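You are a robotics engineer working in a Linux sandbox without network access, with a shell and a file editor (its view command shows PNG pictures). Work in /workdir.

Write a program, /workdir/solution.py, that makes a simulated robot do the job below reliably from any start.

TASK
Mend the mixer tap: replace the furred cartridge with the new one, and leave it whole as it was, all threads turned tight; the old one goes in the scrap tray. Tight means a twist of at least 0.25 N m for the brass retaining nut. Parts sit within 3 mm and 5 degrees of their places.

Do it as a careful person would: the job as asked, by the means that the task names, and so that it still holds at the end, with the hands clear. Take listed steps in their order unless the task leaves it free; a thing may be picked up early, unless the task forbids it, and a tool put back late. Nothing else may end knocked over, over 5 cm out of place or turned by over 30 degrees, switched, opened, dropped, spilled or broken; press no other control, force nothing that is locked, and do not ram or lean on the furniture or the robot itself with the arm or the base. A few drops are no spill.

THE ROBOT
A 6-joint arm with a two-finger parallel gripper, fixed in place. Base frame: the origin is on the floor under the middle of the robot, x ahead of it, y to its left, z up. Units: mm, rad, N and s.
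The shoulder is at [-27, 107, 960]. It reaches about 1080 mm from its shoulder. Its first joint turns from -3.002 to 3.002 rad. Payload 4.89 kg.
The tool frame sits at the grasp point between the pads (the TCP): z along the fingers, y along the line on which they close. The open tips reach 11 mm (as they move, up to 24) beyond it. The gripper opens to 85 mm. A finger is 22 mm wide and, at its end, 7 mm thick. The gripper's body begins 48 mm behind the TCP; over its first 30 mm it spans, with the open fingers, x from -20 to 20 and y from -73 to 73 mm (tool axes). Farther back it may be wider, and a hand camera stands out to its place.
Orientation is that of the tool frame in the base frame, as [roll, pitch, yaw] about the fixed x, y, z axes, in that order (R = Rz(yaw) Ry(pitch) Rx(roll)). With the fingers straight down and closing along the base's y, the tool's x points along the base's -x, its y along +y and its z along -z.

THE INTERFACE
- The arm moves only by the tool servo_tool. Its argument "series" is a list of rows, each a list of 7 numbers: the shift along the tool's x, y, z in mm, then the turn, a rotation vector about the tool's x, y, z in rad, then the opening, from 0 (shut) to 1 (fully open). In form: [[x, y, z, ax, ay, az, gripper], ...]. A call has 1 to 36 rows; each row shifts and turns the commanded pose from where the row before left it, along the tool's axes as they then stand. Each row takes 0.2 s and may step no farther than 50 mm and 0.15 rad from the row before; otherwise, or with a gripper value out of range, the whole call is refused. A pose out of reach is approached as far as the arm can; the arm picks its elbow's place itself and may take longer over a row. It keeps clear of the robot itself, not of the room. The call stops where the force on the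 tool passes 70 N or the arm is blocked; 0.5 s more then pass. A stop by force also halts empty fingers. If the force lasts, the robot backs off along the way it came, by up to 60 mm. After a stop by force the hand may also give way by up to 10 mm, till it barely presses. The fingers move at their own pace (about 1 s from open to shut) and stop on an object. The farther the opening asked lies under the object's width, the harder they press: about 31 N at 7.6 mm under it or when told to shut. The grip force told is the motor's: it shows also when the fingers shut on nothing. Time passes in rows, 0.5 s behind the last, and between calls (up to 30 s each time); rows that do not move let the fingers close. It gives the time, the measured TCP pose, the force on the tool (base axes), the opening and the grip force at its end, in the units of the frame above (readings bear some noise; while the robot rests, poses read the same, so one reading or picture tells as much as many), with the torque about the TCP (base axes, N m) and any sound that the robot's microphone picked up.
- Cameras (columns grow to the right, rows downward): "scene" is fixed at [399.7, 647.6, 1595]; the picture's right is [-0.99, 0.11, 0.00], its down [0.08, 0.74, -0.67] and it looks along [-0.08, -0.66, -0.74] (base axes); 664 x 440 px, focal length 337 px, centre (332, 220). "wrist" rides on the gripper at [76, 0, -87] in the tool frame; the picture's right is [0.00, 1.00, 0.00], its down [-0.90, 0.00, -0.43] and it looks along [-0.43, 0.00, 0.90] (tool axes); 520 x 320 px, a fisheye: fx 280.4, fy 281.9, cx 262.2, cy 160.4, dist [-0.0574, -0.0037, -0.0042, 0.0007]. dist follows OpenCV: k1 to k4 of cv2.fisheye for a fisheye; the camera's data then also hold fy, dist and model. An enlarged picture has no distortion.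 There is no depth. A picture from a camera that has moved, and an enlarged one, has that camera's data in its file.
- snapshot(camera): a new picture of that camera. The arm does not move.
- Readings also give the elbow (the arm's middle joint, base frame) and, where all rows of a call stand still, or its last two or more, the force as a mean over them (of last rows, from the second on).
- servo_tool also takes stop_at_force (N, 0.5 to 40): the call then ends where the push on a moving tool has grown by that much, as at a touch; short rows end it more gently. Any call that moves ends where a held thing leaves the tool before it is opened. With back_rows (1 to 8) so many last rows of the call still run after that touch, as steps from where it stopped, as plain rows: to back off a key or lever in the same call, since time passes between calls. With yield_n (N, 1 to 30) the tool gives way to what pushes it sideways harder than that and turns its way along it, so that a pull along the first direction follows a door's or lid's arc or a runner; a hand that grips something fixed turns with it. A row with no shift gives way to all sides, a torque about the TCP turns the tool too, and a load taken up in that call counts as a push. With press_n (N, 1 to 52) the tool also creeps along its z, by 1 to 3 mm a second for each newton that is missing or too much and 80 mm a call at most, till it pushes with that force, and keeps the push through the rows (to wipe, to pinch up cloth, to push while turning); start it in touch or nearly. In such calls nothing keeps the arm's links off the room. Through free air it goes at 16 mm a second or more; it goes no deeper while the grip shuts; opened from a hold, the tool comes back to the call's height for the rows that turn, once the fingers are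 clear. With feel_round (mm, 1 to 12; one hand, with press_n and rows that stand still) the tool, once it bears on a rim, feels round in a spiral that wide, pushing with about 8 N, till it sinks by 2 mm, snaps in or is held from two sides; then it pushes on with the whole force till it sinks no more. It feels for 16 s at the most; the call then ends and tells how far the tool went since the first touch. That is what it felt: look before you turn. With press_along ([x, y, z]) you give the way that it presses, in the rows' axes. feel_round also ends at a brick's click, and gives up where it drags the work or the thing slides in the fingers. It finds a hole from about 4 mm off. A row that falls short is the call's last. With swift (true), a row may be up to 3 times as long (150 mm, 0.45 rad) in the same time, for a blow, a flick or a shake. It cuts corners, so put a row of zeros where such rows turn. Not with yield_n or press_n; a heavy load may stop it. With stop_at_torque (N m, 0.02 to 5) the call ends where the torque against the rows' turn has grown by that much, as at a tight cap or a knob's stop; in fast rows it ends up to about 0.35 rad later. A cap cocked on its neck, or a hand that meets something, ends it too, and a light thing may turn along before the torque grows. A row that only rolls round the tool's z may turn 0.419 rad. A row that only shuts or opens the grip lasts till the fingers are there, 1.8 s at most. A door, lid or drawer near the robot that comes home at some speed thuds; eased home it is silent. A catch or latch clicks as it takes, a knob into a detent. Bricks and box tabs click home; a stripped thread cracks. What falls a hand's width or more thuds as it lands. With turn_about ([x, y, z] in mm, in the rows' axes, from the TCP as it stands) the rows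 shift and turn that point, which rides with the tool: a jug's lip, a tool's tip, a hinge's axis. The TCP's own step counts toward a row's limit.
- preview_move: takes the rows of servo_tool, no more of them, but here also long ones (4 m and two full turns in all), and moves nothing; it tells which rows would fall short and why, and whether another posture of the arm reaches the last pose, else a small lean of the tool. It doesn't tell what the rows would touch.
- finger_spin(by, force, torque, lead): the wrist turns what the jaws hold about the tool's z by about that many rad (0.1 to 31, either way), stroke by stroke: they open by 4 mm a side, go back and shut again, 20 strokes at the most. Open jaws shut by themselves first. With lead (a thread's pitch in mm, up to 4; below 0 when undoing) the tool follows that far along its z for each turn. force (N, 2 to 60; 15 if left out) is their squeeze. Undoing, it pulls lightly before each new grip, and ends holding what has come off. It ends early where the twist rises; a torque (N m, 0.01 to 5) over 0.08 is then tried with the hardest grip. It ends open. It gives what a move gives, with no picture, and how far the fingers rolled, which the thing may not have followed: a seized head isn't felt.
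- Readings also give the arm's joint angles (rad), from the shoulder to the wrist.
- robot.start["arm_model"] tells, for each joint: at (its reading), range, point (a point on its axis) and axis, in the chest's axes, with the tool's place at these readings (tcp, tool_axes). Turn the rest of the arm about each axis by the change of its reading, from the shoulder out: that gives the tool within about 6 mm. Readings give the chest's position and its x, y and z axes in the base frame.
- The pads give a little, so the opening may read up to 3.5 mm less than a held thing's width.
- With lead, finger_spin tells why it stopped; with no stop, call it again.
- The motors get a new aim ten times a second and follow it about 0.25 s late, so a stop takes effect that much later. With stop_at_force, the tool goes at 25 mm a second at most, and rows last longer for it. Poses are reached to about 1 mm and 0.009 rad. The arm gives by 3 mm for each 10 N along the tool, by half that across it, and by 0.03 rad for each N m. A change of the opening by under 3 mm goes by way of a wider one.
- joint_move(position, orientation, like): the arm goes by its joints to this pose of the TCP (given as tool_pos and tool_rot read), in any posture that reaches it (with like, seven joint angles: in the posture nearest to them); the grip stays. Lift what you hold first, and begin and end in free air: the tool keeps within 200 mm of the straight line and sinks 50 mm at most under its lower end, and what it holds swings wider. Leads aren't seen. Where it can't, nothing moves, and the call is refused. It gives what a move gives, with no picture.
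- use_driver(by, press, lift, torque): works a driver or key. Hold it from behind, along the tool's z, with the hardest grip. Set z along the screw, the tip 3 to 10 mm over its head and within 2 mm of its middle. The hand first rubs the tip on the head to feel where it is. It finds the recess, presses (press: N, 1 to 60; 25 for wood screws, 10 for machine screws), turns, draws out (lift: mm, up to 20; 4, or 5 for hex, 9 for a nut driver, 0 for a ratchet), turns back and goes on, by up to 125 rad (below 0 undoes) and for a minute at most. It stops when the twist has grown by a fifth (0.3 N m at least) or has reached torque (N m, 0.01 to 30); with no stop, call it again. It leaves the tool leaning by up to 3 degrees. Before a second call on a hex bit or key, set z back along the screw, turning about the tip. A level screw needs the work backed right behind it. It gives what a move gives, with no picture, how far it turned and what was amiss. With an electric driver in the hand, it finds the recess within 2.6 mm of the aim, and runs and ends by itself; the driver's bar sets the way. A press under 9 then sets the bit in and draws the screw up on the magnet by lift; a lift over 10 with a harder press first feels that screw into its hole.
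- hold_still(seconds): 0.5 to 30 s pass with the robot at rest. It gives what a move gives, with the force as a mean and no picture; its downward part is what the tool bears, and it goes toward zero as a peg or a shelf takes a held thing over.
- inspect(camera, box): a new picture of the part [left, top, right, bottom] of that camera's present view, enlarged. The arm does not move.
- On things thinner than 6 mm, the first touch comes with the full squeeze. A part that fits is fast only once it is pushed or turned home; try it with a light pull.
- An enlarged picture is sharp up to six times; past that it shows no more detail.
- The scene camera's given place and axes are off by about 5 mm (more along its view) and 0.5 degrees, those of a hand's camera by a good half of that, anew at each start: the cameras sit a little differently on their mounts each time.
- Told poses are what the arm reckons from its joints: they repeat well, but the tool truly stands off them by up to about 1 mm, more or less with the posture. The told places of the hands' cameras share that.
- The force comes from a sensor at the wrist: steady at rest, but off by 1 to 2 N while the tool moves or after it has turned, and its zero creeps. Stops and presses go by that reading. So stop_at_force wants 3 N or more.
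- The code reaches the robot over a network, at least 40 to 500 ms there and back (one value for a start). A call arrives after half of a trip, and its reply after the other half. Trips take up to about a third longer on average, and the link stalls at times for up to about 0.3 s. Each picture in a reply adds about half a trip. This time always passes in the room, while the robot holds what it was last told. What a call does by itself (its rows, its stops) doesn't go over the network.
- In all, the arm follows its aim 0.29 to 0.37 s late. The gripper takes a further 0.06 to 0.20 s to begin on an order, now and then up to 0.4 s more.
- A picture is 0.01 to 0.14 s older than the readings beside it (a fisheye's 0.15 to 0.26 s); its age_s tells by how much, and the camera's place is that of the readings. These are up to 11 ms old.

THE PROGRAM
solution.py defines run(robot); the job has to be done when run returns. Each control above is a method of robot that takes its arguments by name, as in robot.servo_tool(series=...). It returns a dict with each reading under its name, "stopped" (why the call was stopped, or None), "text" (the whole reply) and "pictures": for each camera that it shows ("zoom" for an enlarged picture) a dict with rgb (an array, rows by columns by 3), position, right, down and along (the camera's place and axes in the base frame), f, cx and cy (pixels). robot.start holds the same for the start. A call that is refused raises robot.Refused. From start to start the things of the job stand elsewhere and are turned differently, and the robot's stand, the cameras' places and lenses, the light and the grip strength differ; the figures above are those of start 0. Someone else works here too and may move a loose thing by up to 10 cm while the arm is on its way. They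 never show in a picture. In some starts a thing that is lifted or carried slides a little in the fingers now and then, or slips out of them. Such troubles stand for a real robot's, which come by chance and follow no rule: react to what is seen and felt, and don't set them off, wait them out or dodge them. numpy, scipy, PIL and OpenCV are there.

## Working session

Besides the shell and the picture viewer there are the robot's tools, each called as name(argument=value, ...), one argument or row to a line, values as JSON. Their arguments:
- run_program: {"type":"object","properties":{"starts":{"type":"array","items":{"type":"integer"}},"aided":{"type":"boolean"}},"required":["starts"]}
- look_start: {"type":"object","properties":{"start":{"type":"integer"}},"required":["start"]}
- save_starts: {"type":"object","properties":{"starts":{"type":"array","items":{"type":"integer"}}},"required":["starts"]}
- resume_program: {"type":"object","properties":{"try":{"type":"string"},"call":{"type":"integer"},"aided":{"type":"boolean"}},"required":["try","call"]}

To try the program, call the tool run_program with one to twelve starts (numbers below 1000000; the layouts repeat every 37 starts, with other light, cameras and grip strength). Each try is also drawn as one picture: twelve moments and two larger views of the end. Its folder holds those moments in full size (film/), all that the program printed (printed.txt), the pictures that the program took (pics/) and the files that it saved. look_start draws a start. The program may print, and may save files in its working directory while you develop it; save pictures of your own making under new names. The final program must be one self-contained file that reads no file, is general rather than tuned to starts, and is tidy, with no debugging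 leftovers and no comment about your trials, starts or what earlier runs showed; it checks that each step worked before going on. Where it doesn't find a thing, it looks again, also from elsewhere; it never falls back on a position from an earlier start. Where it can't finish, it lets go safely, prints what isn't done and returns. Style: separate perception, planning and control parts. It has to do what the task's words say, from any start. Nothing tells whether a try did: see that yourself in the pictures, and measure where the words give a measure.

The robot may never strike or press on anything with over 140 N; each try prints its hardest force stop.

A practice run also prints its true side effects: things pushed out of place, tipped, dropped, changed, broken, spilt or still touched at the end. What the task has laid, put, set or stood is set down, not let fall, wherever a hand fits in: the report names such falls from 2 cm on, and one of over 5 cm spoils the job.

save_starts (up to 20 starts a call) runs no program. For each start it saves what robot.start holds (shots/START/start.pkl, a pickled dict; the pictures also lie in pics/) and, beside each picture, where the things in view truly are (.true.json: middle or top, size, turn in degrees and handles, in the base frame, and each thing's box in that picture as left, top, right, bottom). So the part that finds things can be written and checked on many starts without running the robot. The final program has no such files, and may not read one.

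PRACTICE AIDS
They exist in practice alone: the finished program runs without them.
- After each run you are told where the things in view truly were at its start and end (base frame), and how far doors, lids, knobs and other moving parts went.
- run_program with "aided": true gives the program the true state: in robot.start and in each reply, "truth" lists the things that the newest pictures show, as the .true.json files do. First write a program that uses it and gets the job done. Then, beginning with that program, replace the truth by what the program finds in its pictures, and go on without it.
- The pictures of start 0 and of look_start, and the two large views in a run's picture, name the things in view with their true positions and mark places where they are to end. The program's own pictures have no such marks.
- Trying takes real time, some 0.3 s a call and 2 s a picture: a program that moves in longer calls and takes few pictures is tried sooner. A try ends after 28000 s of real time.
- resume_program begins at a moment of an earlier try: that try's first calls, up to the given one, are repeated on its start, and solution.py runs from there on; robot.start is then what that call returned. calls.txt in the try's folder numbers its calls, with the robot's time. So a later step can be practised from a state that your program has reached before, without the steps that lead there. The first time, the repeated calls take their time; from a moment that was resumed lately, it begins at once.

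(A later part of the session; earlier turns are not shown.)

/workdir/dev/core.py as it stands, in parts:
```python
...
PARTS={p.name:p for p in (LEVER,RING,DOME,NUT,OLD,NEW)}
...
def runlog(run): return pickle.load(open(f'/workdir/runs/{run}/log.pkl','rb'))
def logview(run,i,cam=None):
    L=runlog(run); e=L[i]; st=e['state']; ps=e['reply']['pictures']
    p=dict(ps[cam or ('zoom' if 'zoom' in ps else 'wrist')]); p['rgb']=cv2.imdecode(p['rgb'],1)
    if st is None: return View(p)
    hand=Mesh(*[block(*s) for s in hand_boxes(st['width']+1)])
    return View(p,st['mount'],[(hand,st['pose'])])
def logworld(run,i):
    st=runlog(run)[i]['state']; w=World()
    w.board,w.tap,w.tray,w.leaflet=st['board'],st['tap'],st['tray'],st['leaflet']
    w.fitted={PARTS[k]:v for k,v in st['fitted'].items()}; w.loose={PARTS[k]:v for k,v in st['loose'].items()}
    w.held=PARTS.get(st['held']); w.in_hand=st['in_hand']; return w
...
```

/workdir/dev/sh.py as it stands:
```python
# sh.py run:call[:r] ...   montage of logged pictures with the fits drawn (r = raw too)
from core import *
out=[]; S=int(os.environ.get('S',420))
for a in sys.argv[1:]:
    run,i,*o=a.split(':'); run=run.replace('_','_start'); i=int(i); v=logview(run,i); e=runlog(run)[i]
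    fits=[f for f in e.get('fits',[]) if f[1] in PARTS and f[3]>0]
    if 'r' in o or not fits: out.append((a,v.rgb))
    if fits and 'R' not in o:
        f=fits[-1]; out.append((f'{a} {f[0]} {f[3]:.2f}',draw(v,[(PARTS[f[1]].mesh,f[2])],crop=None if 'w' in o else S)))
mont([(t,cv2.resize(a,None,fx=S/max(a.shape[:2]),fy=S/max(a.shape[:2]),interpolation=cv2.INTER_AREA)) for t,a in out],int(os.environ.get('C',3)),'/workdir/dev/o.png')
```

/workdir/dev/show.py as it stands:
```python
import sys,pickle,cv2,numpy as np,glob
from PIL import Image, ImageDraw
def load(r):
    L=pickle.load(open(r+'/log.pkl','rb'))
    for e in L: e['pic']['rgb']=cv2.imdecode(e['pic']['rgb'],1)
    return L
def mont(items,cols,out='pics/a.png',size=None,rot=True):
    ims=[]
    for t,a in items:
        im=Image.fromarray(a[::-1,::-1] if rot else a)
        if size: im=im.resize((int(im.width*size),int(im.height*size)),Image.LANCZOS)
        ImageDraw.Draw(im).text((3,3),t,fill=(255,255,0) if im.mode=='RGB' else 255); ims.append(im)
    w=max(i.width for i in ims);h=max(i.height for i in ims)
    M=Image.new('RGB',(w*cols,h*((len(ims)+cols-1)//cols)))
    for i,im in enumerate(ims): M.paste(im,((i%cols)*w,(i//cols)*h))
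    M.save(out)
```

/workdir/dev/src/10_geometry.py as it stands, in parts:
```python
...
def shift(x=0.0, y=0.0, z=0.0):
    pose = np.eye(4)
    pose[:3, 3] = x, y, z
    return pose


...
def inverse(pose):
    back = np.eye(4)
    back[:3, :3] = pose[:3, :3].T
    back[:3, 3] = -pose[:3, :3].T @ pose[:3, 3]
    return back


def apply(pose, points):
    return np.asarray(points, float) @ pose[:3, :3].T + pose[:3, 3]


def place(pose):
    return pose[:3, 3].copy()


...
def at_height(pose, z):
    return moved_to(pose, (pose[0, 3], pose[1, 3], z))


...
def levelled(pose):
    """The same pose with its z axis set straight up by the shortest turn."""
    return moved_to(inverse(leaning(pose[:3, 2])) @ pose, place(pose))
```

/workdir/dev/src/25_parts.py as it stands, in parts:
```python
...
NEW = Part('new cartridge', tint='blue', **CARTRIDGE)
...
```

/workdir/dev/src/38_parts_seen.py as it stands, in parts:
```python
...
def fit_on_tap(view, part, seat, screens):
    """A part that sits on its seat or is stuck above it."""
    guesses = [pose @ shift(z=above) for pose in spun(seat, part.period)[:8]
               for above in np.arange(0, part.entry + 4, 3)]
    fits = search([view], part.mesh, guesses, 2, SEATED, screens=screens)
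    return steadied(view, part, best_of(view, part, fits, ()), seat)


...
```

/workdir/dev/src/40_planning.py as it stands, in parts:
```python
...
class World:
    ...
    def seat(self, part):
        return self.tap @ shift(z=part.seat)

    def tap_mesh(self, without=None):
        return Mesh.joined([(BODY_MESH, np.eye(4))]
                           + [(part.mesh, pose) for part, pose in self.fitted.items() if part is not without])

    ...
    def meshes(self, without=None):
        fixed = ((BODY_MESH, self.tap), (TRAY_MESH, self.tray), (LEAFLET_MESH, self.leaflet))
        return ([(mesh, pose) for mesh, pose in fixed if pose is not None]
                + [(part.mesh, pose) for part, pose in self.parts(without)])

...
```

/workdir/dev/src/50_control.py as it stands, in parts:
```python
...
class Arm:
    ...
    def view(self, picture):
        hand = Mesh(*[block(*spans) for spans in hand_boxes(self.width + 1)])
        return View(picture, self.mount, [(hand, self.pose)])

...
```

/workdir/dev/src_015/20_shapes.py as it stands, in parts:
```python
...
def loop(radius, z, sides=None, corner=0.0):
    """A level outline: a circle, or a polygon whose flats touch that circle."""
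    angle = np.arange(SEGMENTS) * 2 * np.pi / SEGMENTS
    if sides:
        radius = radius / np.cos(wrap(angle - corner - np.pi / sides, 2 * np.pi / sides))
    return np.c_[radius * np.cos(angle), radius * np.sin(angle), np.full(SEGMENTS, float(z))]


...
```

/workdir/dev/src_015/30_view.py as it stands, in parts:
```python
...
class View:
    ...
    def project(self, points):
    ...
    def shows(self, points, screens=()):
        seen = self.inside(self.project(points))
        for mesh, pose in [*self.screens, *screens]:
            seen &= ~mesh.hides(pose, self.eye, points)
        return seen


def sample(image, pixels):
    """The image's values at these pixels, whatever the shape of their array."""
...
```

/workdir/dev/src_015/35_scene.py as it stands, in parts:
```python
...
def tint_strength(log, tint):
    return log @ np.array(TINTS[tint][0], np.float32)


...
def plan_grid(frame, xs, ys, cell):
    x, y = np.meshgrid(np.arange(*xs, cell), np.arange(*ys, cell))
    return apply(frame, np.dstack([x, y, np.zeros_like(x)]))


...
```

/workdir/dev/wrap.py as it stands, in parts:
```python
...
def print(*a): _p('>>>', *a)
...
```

View /workdir/dev/o.png

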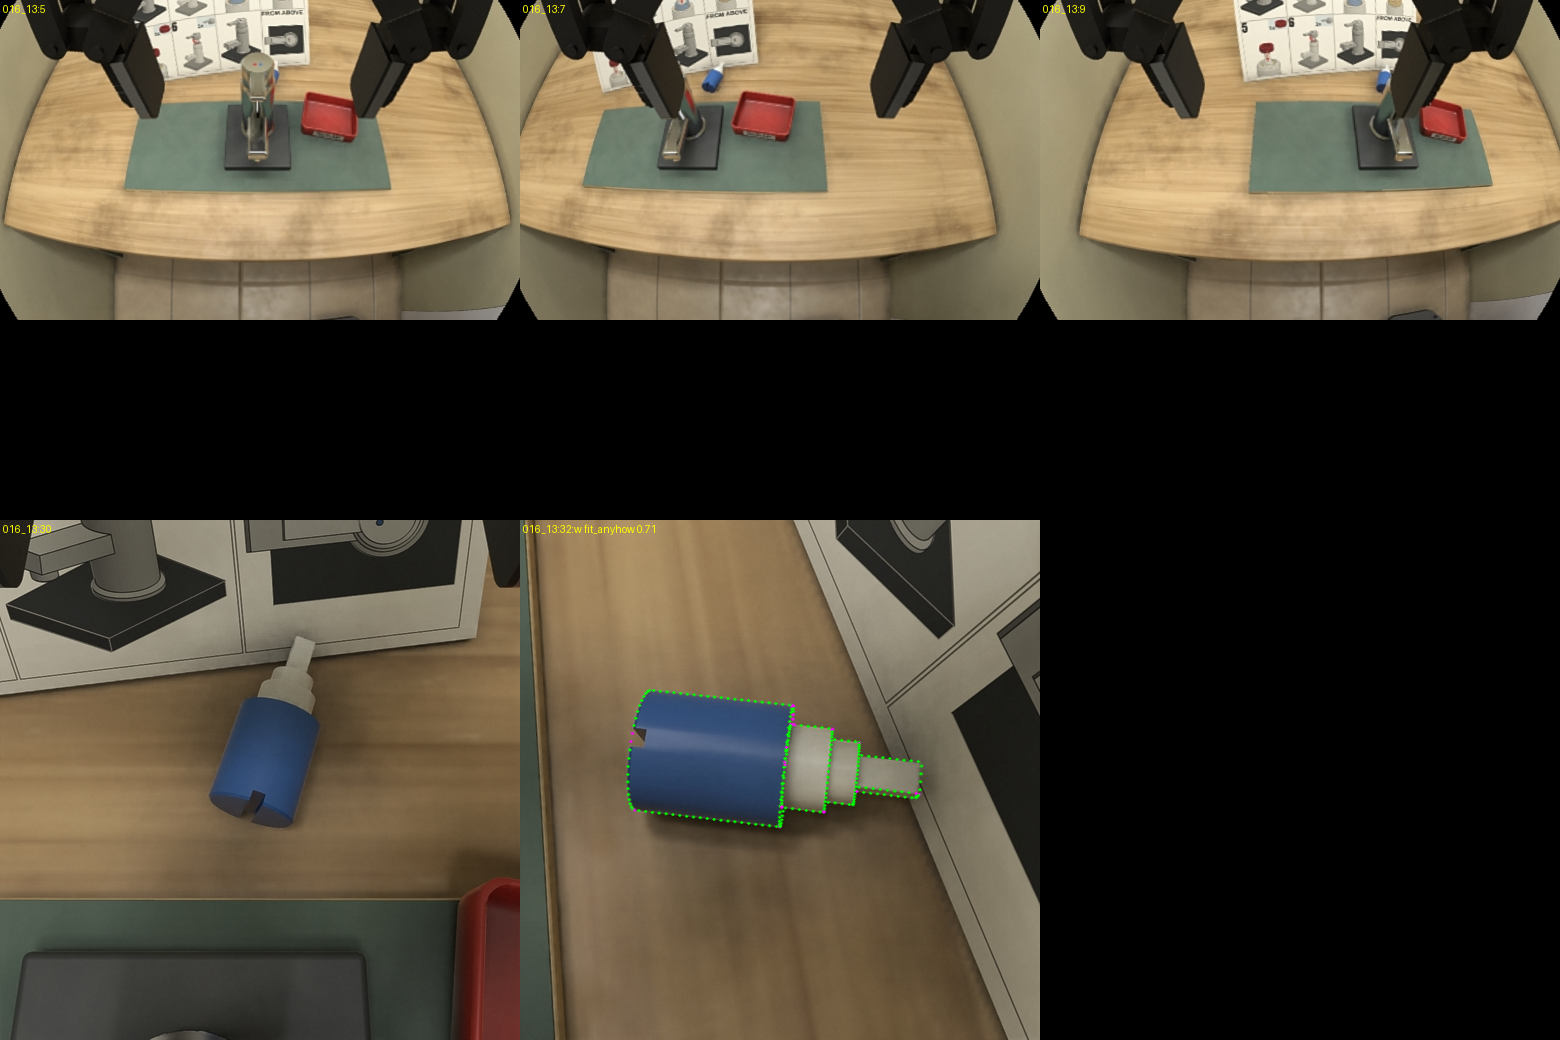

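```bash
cd /workdir/dev; cat > a3.py <<'EOF'
from core import *
def blue(view,part,pose,screens):
    radii, heights = (part.width / 2 - 1, part.width / 2 - 3), np.linspace(*part.band, 4)
    points = apply(pose, np.concatenate([loop(r, z)[::3] for r in radii for z in heights]))
    c=tint_strength(sample(view.log, view.project(points[view.shows(points, screens)])),part.tint or 'blue')
    return np.percentile(c,75) if len(c) else np.nan
for run in sys.argv[1:]:
    L=runlog(run); d={}
    for i,e in enumerate(L):
        for f in e.get('fits',[]):
            if f[1] in PARTS and f[1] not in('lever','dome') and f[3]>.55:
                P=PARTS[f[1]]; w=logworld(run,i); d.setdefault(P.name[:5],[]).append(blue(logview(run,i),P,f[2],w.meshes(P)))
    print(run[-7:],{k:np.round([min(v),max(v)],2).astype(float).round(2).tolist() for k,v in d.items()})
w=logworld('016_start2',176); v=logview('016_start2',176); print(blue(v,NEW,w.seat(NEW),()),blue(v,NEW,w.seat(NEW),w.meshes(NEW)))
EOF
OMP_NUM_THREADS=1 python a3.py 015_start4 015_start19 016_start{1,2,3,5,6,7,10,16,17,28}; grep -n "new cartridge -> Fit" -B2 ../runs/016_start5/trace.txt | grep -E "inspect|Fit" | head -12 | cut -c1-140
```

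```text
_start4 {'new c': [0.49, 0.88], 'limit': [0.64, 0.81], 'retai': [0.85, 0.92], 'furre': [-0.27, -0.26]}
start19 {'new c': [0.25, 0.42], 'limit': [0.75, 0.94], 'retai': [0.98, 1.04], 'furre': [-0.48, -0.47]}
_start1 {'new c': [0.36, 0.52], 'limit': [0.84, 0.97], 'retai': [0.89, 0.94], 'furre': [-0.37, -0.35]}
_start2 {'new c': [0.19, 0.37], 'limit': [0.86, 0.9], 'retai': [0.97, 0.99], 'furre': [-0.5, -0.48]}
_start3 {'new c': [0.42, 0.68], 'limit': [0.85, 0.92], 'retai': [0.92, 0.98], 'furre': [-0.39, -0.38]}
_start5 {'new c': [0.41, 0.75], 'limit': [0.85, 0.88], 'retai': [0.9, 0.94], 'furre': [-0.37, -0.37]}
_start6 {'new c': [0.43, 0.61], 'limit': [0.7, 0.86], 'retai': [0.89, 0.92], 'furre': [-0.32, -0.28]}
_start7 {'new c': [0.31, 0.42], 'limit': [0.84, 0.98], 'retai': [0.99, 1.03], 'furre': [-0.5, -0.46]}
start10 {'new c': [0.32, 0.69], 'limit': [0.72, 0.91], 'retai': [1.0, 1.04], 'furre': [-0.45, -0.44]}
start16 {'new c': [0.45, 0.8], 'limit': [0.76, 0.91], 'retai': [0.87, 0.92], 'furre': [-0.33, -0.33]}
start17 {'new c': [0.48, 0.78], 'limit': [0.68, 0.85], 'retai': [0.85, 0.89], 'furre': [-0.28, -0.27]}
start28 {'new c': [0.41, 0.61], 'limit': [0.82, 0.98], 'retai': [0.94, 1.0], 'furre': [-0.44, -0.43]}
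0.2527914 0.3741182
57-[32] look_at/close_up inspect
58:  * fit_anyhow new cartridge -> Fit([677.8 211.5 757.3] b[152.4 163.2   8.4] h85.1 l89.3 q=0.75 seen=840) 2.8s
80-[50] look_at/close_up inspect
82:  * fit_standing new cartridge -> Fit([735.3 263.9 749. ] b[ 94.8 110.8   0.1] h-54.4 l0.1 q=0.74 seen=427) 0.2s
264-[179] look_at/close_up inspect
265:  * fit_standing new cartridge -> Fit([735.1 263.7 748.9] b[ 95.1 111.   -0. ] h-57.1 l0.1 q=0.76 seen=427) 0.2s
275-[187] install/close_up inspect
277:  * fit_held new cartridge -> Fit([829.1 374.2 892. ] b[  1.    0.5 143.1] h0.4 l0.3 q=0.72 seen=415) 0.8s
299-[207] look_at/close_up inspect
301:  * fit_standing new cartridge -> Fit([735.4 274.2 749. ] b[ 94.7 100.6   0.1] h1.6 l0.0 q=0.76 seen=451) 0.2s
313-[217] install/close_up inspect
315:  * fit_held new cartridge -> Fit([830.6 374.2 891.9] b[ -0.5   0.6 143. ] h0.6 l0.3 q=0.75 seen=437) 0.7s
```

```bash
cd /workdir/dev; cat > a4.py <<'EOF'
from core import *
for run in sys.argv[1:]:
    L=runlog(run); v=logview(run,5); w=logworld(run,5)
    pts=plan_grid(w.board,(-50,100),(-240,240),10).reshape(-1,3); c=np.median(sample(v.log,v.project(pts[v.shows(pts)])),0)
    pl=plan_grid(w.board@shift(z=14),(40,80),(25,55),3).reshape(-1,3); p=np.median(sample(v.log,v.project(pl)),0)
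    print(run[-7:],'board',c-c.mean(),round(float(np.exp(c.mean()))-14),'plate',p-p.mean(), 'diff',(c-c.mean())-(p-p.mean()))
EOF
OMP_NUM_THREADS=1 python a4.py 015_start4 015_start19 016_start{0,1,2,3,5,6,7,10,13,16,17,28}; OMP_NUM_THREADS=1 S=400 C=4 python sh.py 016_5:50:r 016_5:179:r 016_5:187:r 016_5:207:r
```

```text
_start4 board [-0.08  0.08  0.  ] 99 plate [-0.05  0.02  0.03] diff [-0.03  0.06 -0.03]
start19 board [ 0.03  0.06 -0.09] 135 plate [ 0.05  0.01 -0.06] diff [-0.02  0.05 -0.03]
_start0 board [ 0.04  0.05 -0.08] 131 plate [ 0.05  0.   -0.05] diff [-0.01  0.04 -0.03]
_start1 board [-0.02  0.06 -0.04] 123 plate [ 0.    0.01 -0.01] diff [-0.02  0.05 -0.03]
_start2 board [ 0.03  0.07 -0.1 ] 92 plate [ 0.05  0.02 -0.07] diff [-0.02  0.05 -0.03]
_start3 board [ 0.01  0.05 -0.07] 102 plate [ 0.01  0.02 -0.03] diff [ 0.    0.03 -0.03]
_start5 board [-0.01  0.06 -0.06] 100 plate [ 0.01  0.02 -0.02] diff [-0.02  0.05 -0.03]
_start6 board [-0.04  0.07 -0.03] 70 plate [-0.03  0.02  0.01] diff [-0.01  0.05 -0.04]
_start7 board [ 0.03  0.07 -0.1 ] 108 plate [ 0.05  0.03 -0.08] diff [-0.01  0.04 -0.03]
start10 board [ 0.01  0.08 -0.09] 102 plate [ 0.04  0.03 -0.06] diff [-0.02  0.05 -0.03]
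start13 board [ 0.01  0.06 -0.07] 108 plate [ 0.01  0.02 -0.02] diff [-0.    0.04 -0.04]
start16 board [-0.03  0.06 -0.03] 122 plate [-0.01  0.01 -0.  ] diff [-0.02  0.05 -0.03]
start17 board [-0.06  0.05  0.01] 100 plate [-0.04  0.01  0.03] diff [-0.01  0.04 -0.03]
start28 board [ 0.01  0.07 -0.09] 98 plate [ 0.04  0.02 -0.06] diff [-0.03  0.06 -0.02]
```

View /workdir/dev/o.png

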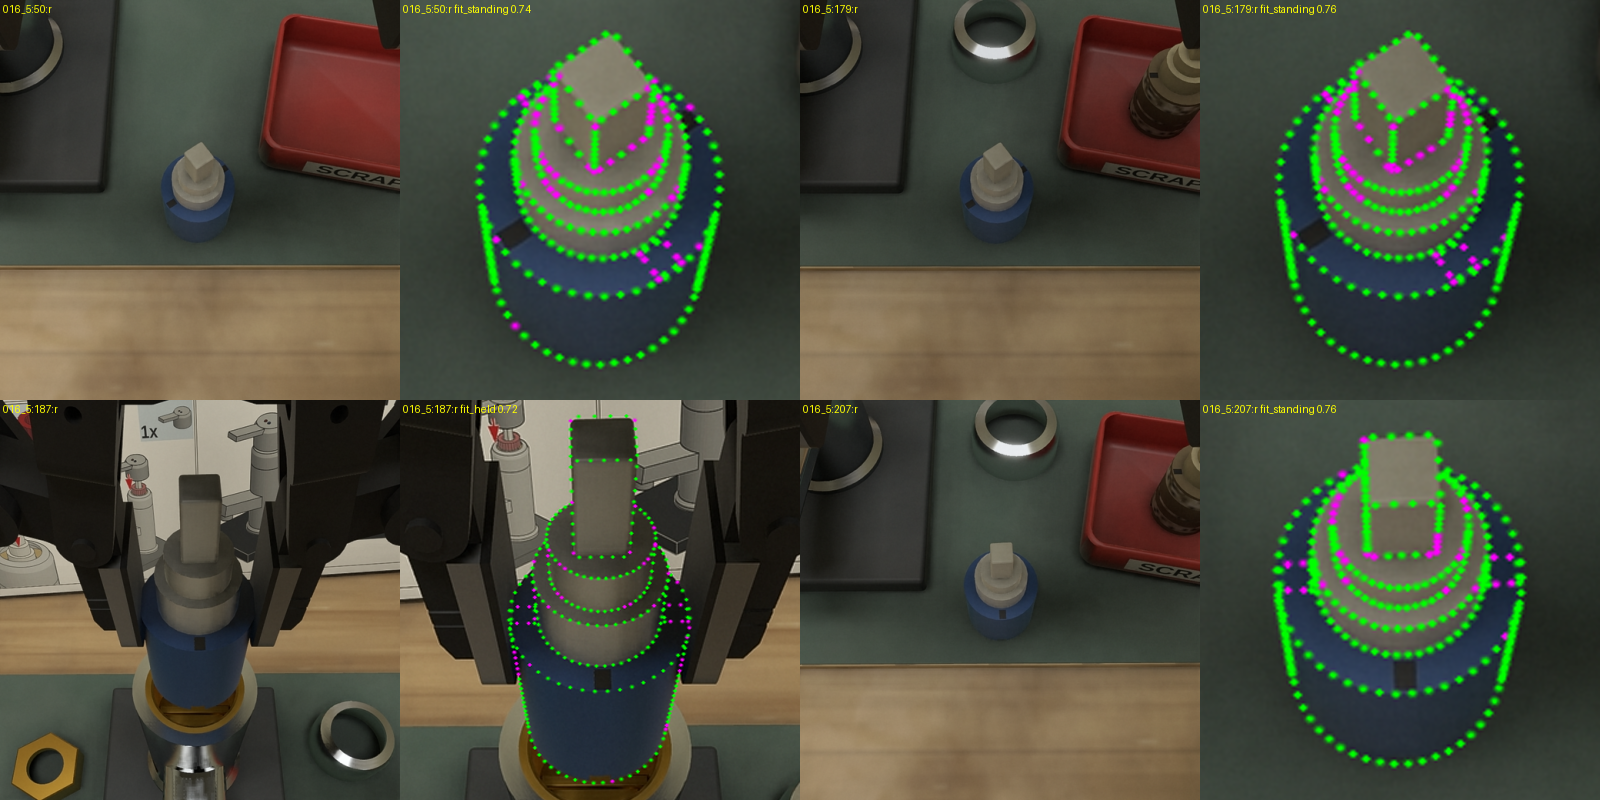

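```bash
cd /workdir/dev; cat > a5.py <<'EOF'
import core
from core import *
core.steadied=lambda v,p,f,b:f
for run in sys.argv[1:]:
    L=runlog(run); zs=[]; d={}
    for i,e in enumerate(L):
        for f in e.get('fits',[]):
            if f[0]=='fit_tap' and i>26: w=logworld(run,i); zs.append(f[2][2,3]-w.level); tap=levelled(at_height(f[2],w.level)); raw=f[2]
            if f[0]=='fit_on_tap' and f[1] not in d and f[1]!='new cartridge':
                P=PARTS[f[1]]; w.tap=tap; fit=core.fit_on_tap(logview(run,i),P,w.seat(P),[(w.tap_mesh(P),tap)])
                d[f[1]]=(place(inverse(w.seat(P))@fit.pose)[[0,2]].round(1).tolist(), round(float(place(inverse(w.seat(P))@raw@shift(z=P.seat))[0]),1))
    print(run[-7:],'level %+.1f tapz %+.1f sd %.1f'%(w.level-749,np.median(zs),np.std(zs)),*[f'{k[:4]}{v}' for k,v in d.items()],flush=True)
EOF
OMP_NUM_THREADS=1 python a5.py 015_start4 015_start19 016_start{1,2,3,6,7,10,16,17,28}
```

```text
_start4 level -0.2 tapz +0.1 sd 0.2 leve([-0.1, 0.5], -0.0) limi([-0.1, 0.6], -0.2) dome([0.1, 0.6], -0.2) reta([-0.1, 0.5], -0.1) furr([-0.4, 0.9], -0.2)
start19 level -0.6 tapz -0.7 sd 0.1 leve([1.0, -0.3], 0.1) limi([1.9, 2.0], 0.1) dome([0.2, -0.6], 0.1) reta([-0.3, -1.7], 0.1) furr([-0.2, -1.1], 0.1)
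_start1 level -0.2 tapz -0.0 sd 0.2 leve([-0.1, 0.3], 0.0) limi([1.4, 2.5], -0.2) dome([0.1, 0.3], -0.1) reta([-0.1, 0.3], -0.1) furr([-0.1, 0.7], -0.0)
_start2 level -0.2 tapz -0.2 sd 0.1 leve([-0.1, -0.2], -0.0) limi([1.3, 2.2], -0.1) dome([0.2, 0.2], -0.0) reta([-0.2, -0.7], -0.0) furr([-0.3, -0.3], 0.0)
_start3 level -0.2 tapz +0.6 sd 0.1 leve([-0.2, 1.2], -0.1) limi([0.1, 1.3], -0.3) dome([0.3, 2.1], -0.3) reta([-0.1, 1.0], -0.2) furr([-0.3, 1.5], -0.1)
_start6 level -0.5 tapz -0.2 sd 0.2 leve([-0.2, -0.8], -0.0) limi([0.6, 0.8], -0.1) dome([0.2, 0.5], -0.1) reta([-0.2, -0.3], -0.1) furr([-0.3, -0.2], -0.0)
_start7 level -0.4 tapz -0.5 sd 0.1 leve([0.5, -0.2], 0.1) limi([0.1, -0.9], -0.0) dome([0.1, -0.2], 0.0) reta([-0.2, -1.0], 0.1) furr([-0.2, -0.6], -0.0)
start10 level +0.9 tapz -0.6 sd 0.1 leve([0.3, -1.3], 0.4) limi([2.2, 2.6], 0.4) dome([0.5, -0.4], 0.4) reta([0.1, -1.3], 0.4) furr([-0.1, -0.9], 0.2)
start16 level -0.7 tapz -0.6 sd 0.1 leve([1.0, -0.3], 0.1) limi([2.0, 2.2], 0.1) dome([0.1, -1.2], 0.2) reta([-0.0, -1.1], 0.1) furr([-0.4, -1.0], 0.1)
start17 level +0.0 tapz -0.7 sd 0.1 leve([-0.2, -1.1], -0.0) limi([0.3, -0.4], -0.1) dome([0.1, -0.7], 0.0) reta([-0.2, -1.1], -0.1) furr([-0.2, -0.8], -0.0)
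start28 level -0.4 tapz -0.1 sd 0.2 leve([0.9, 0.7], 0.0) limi([0.6, 0.8], 0.0) dome([0.2, 0.4], 0.0) reta([-0.1, -0.0], -0.0) furr([-0.1, 0.0], 0.0)
```

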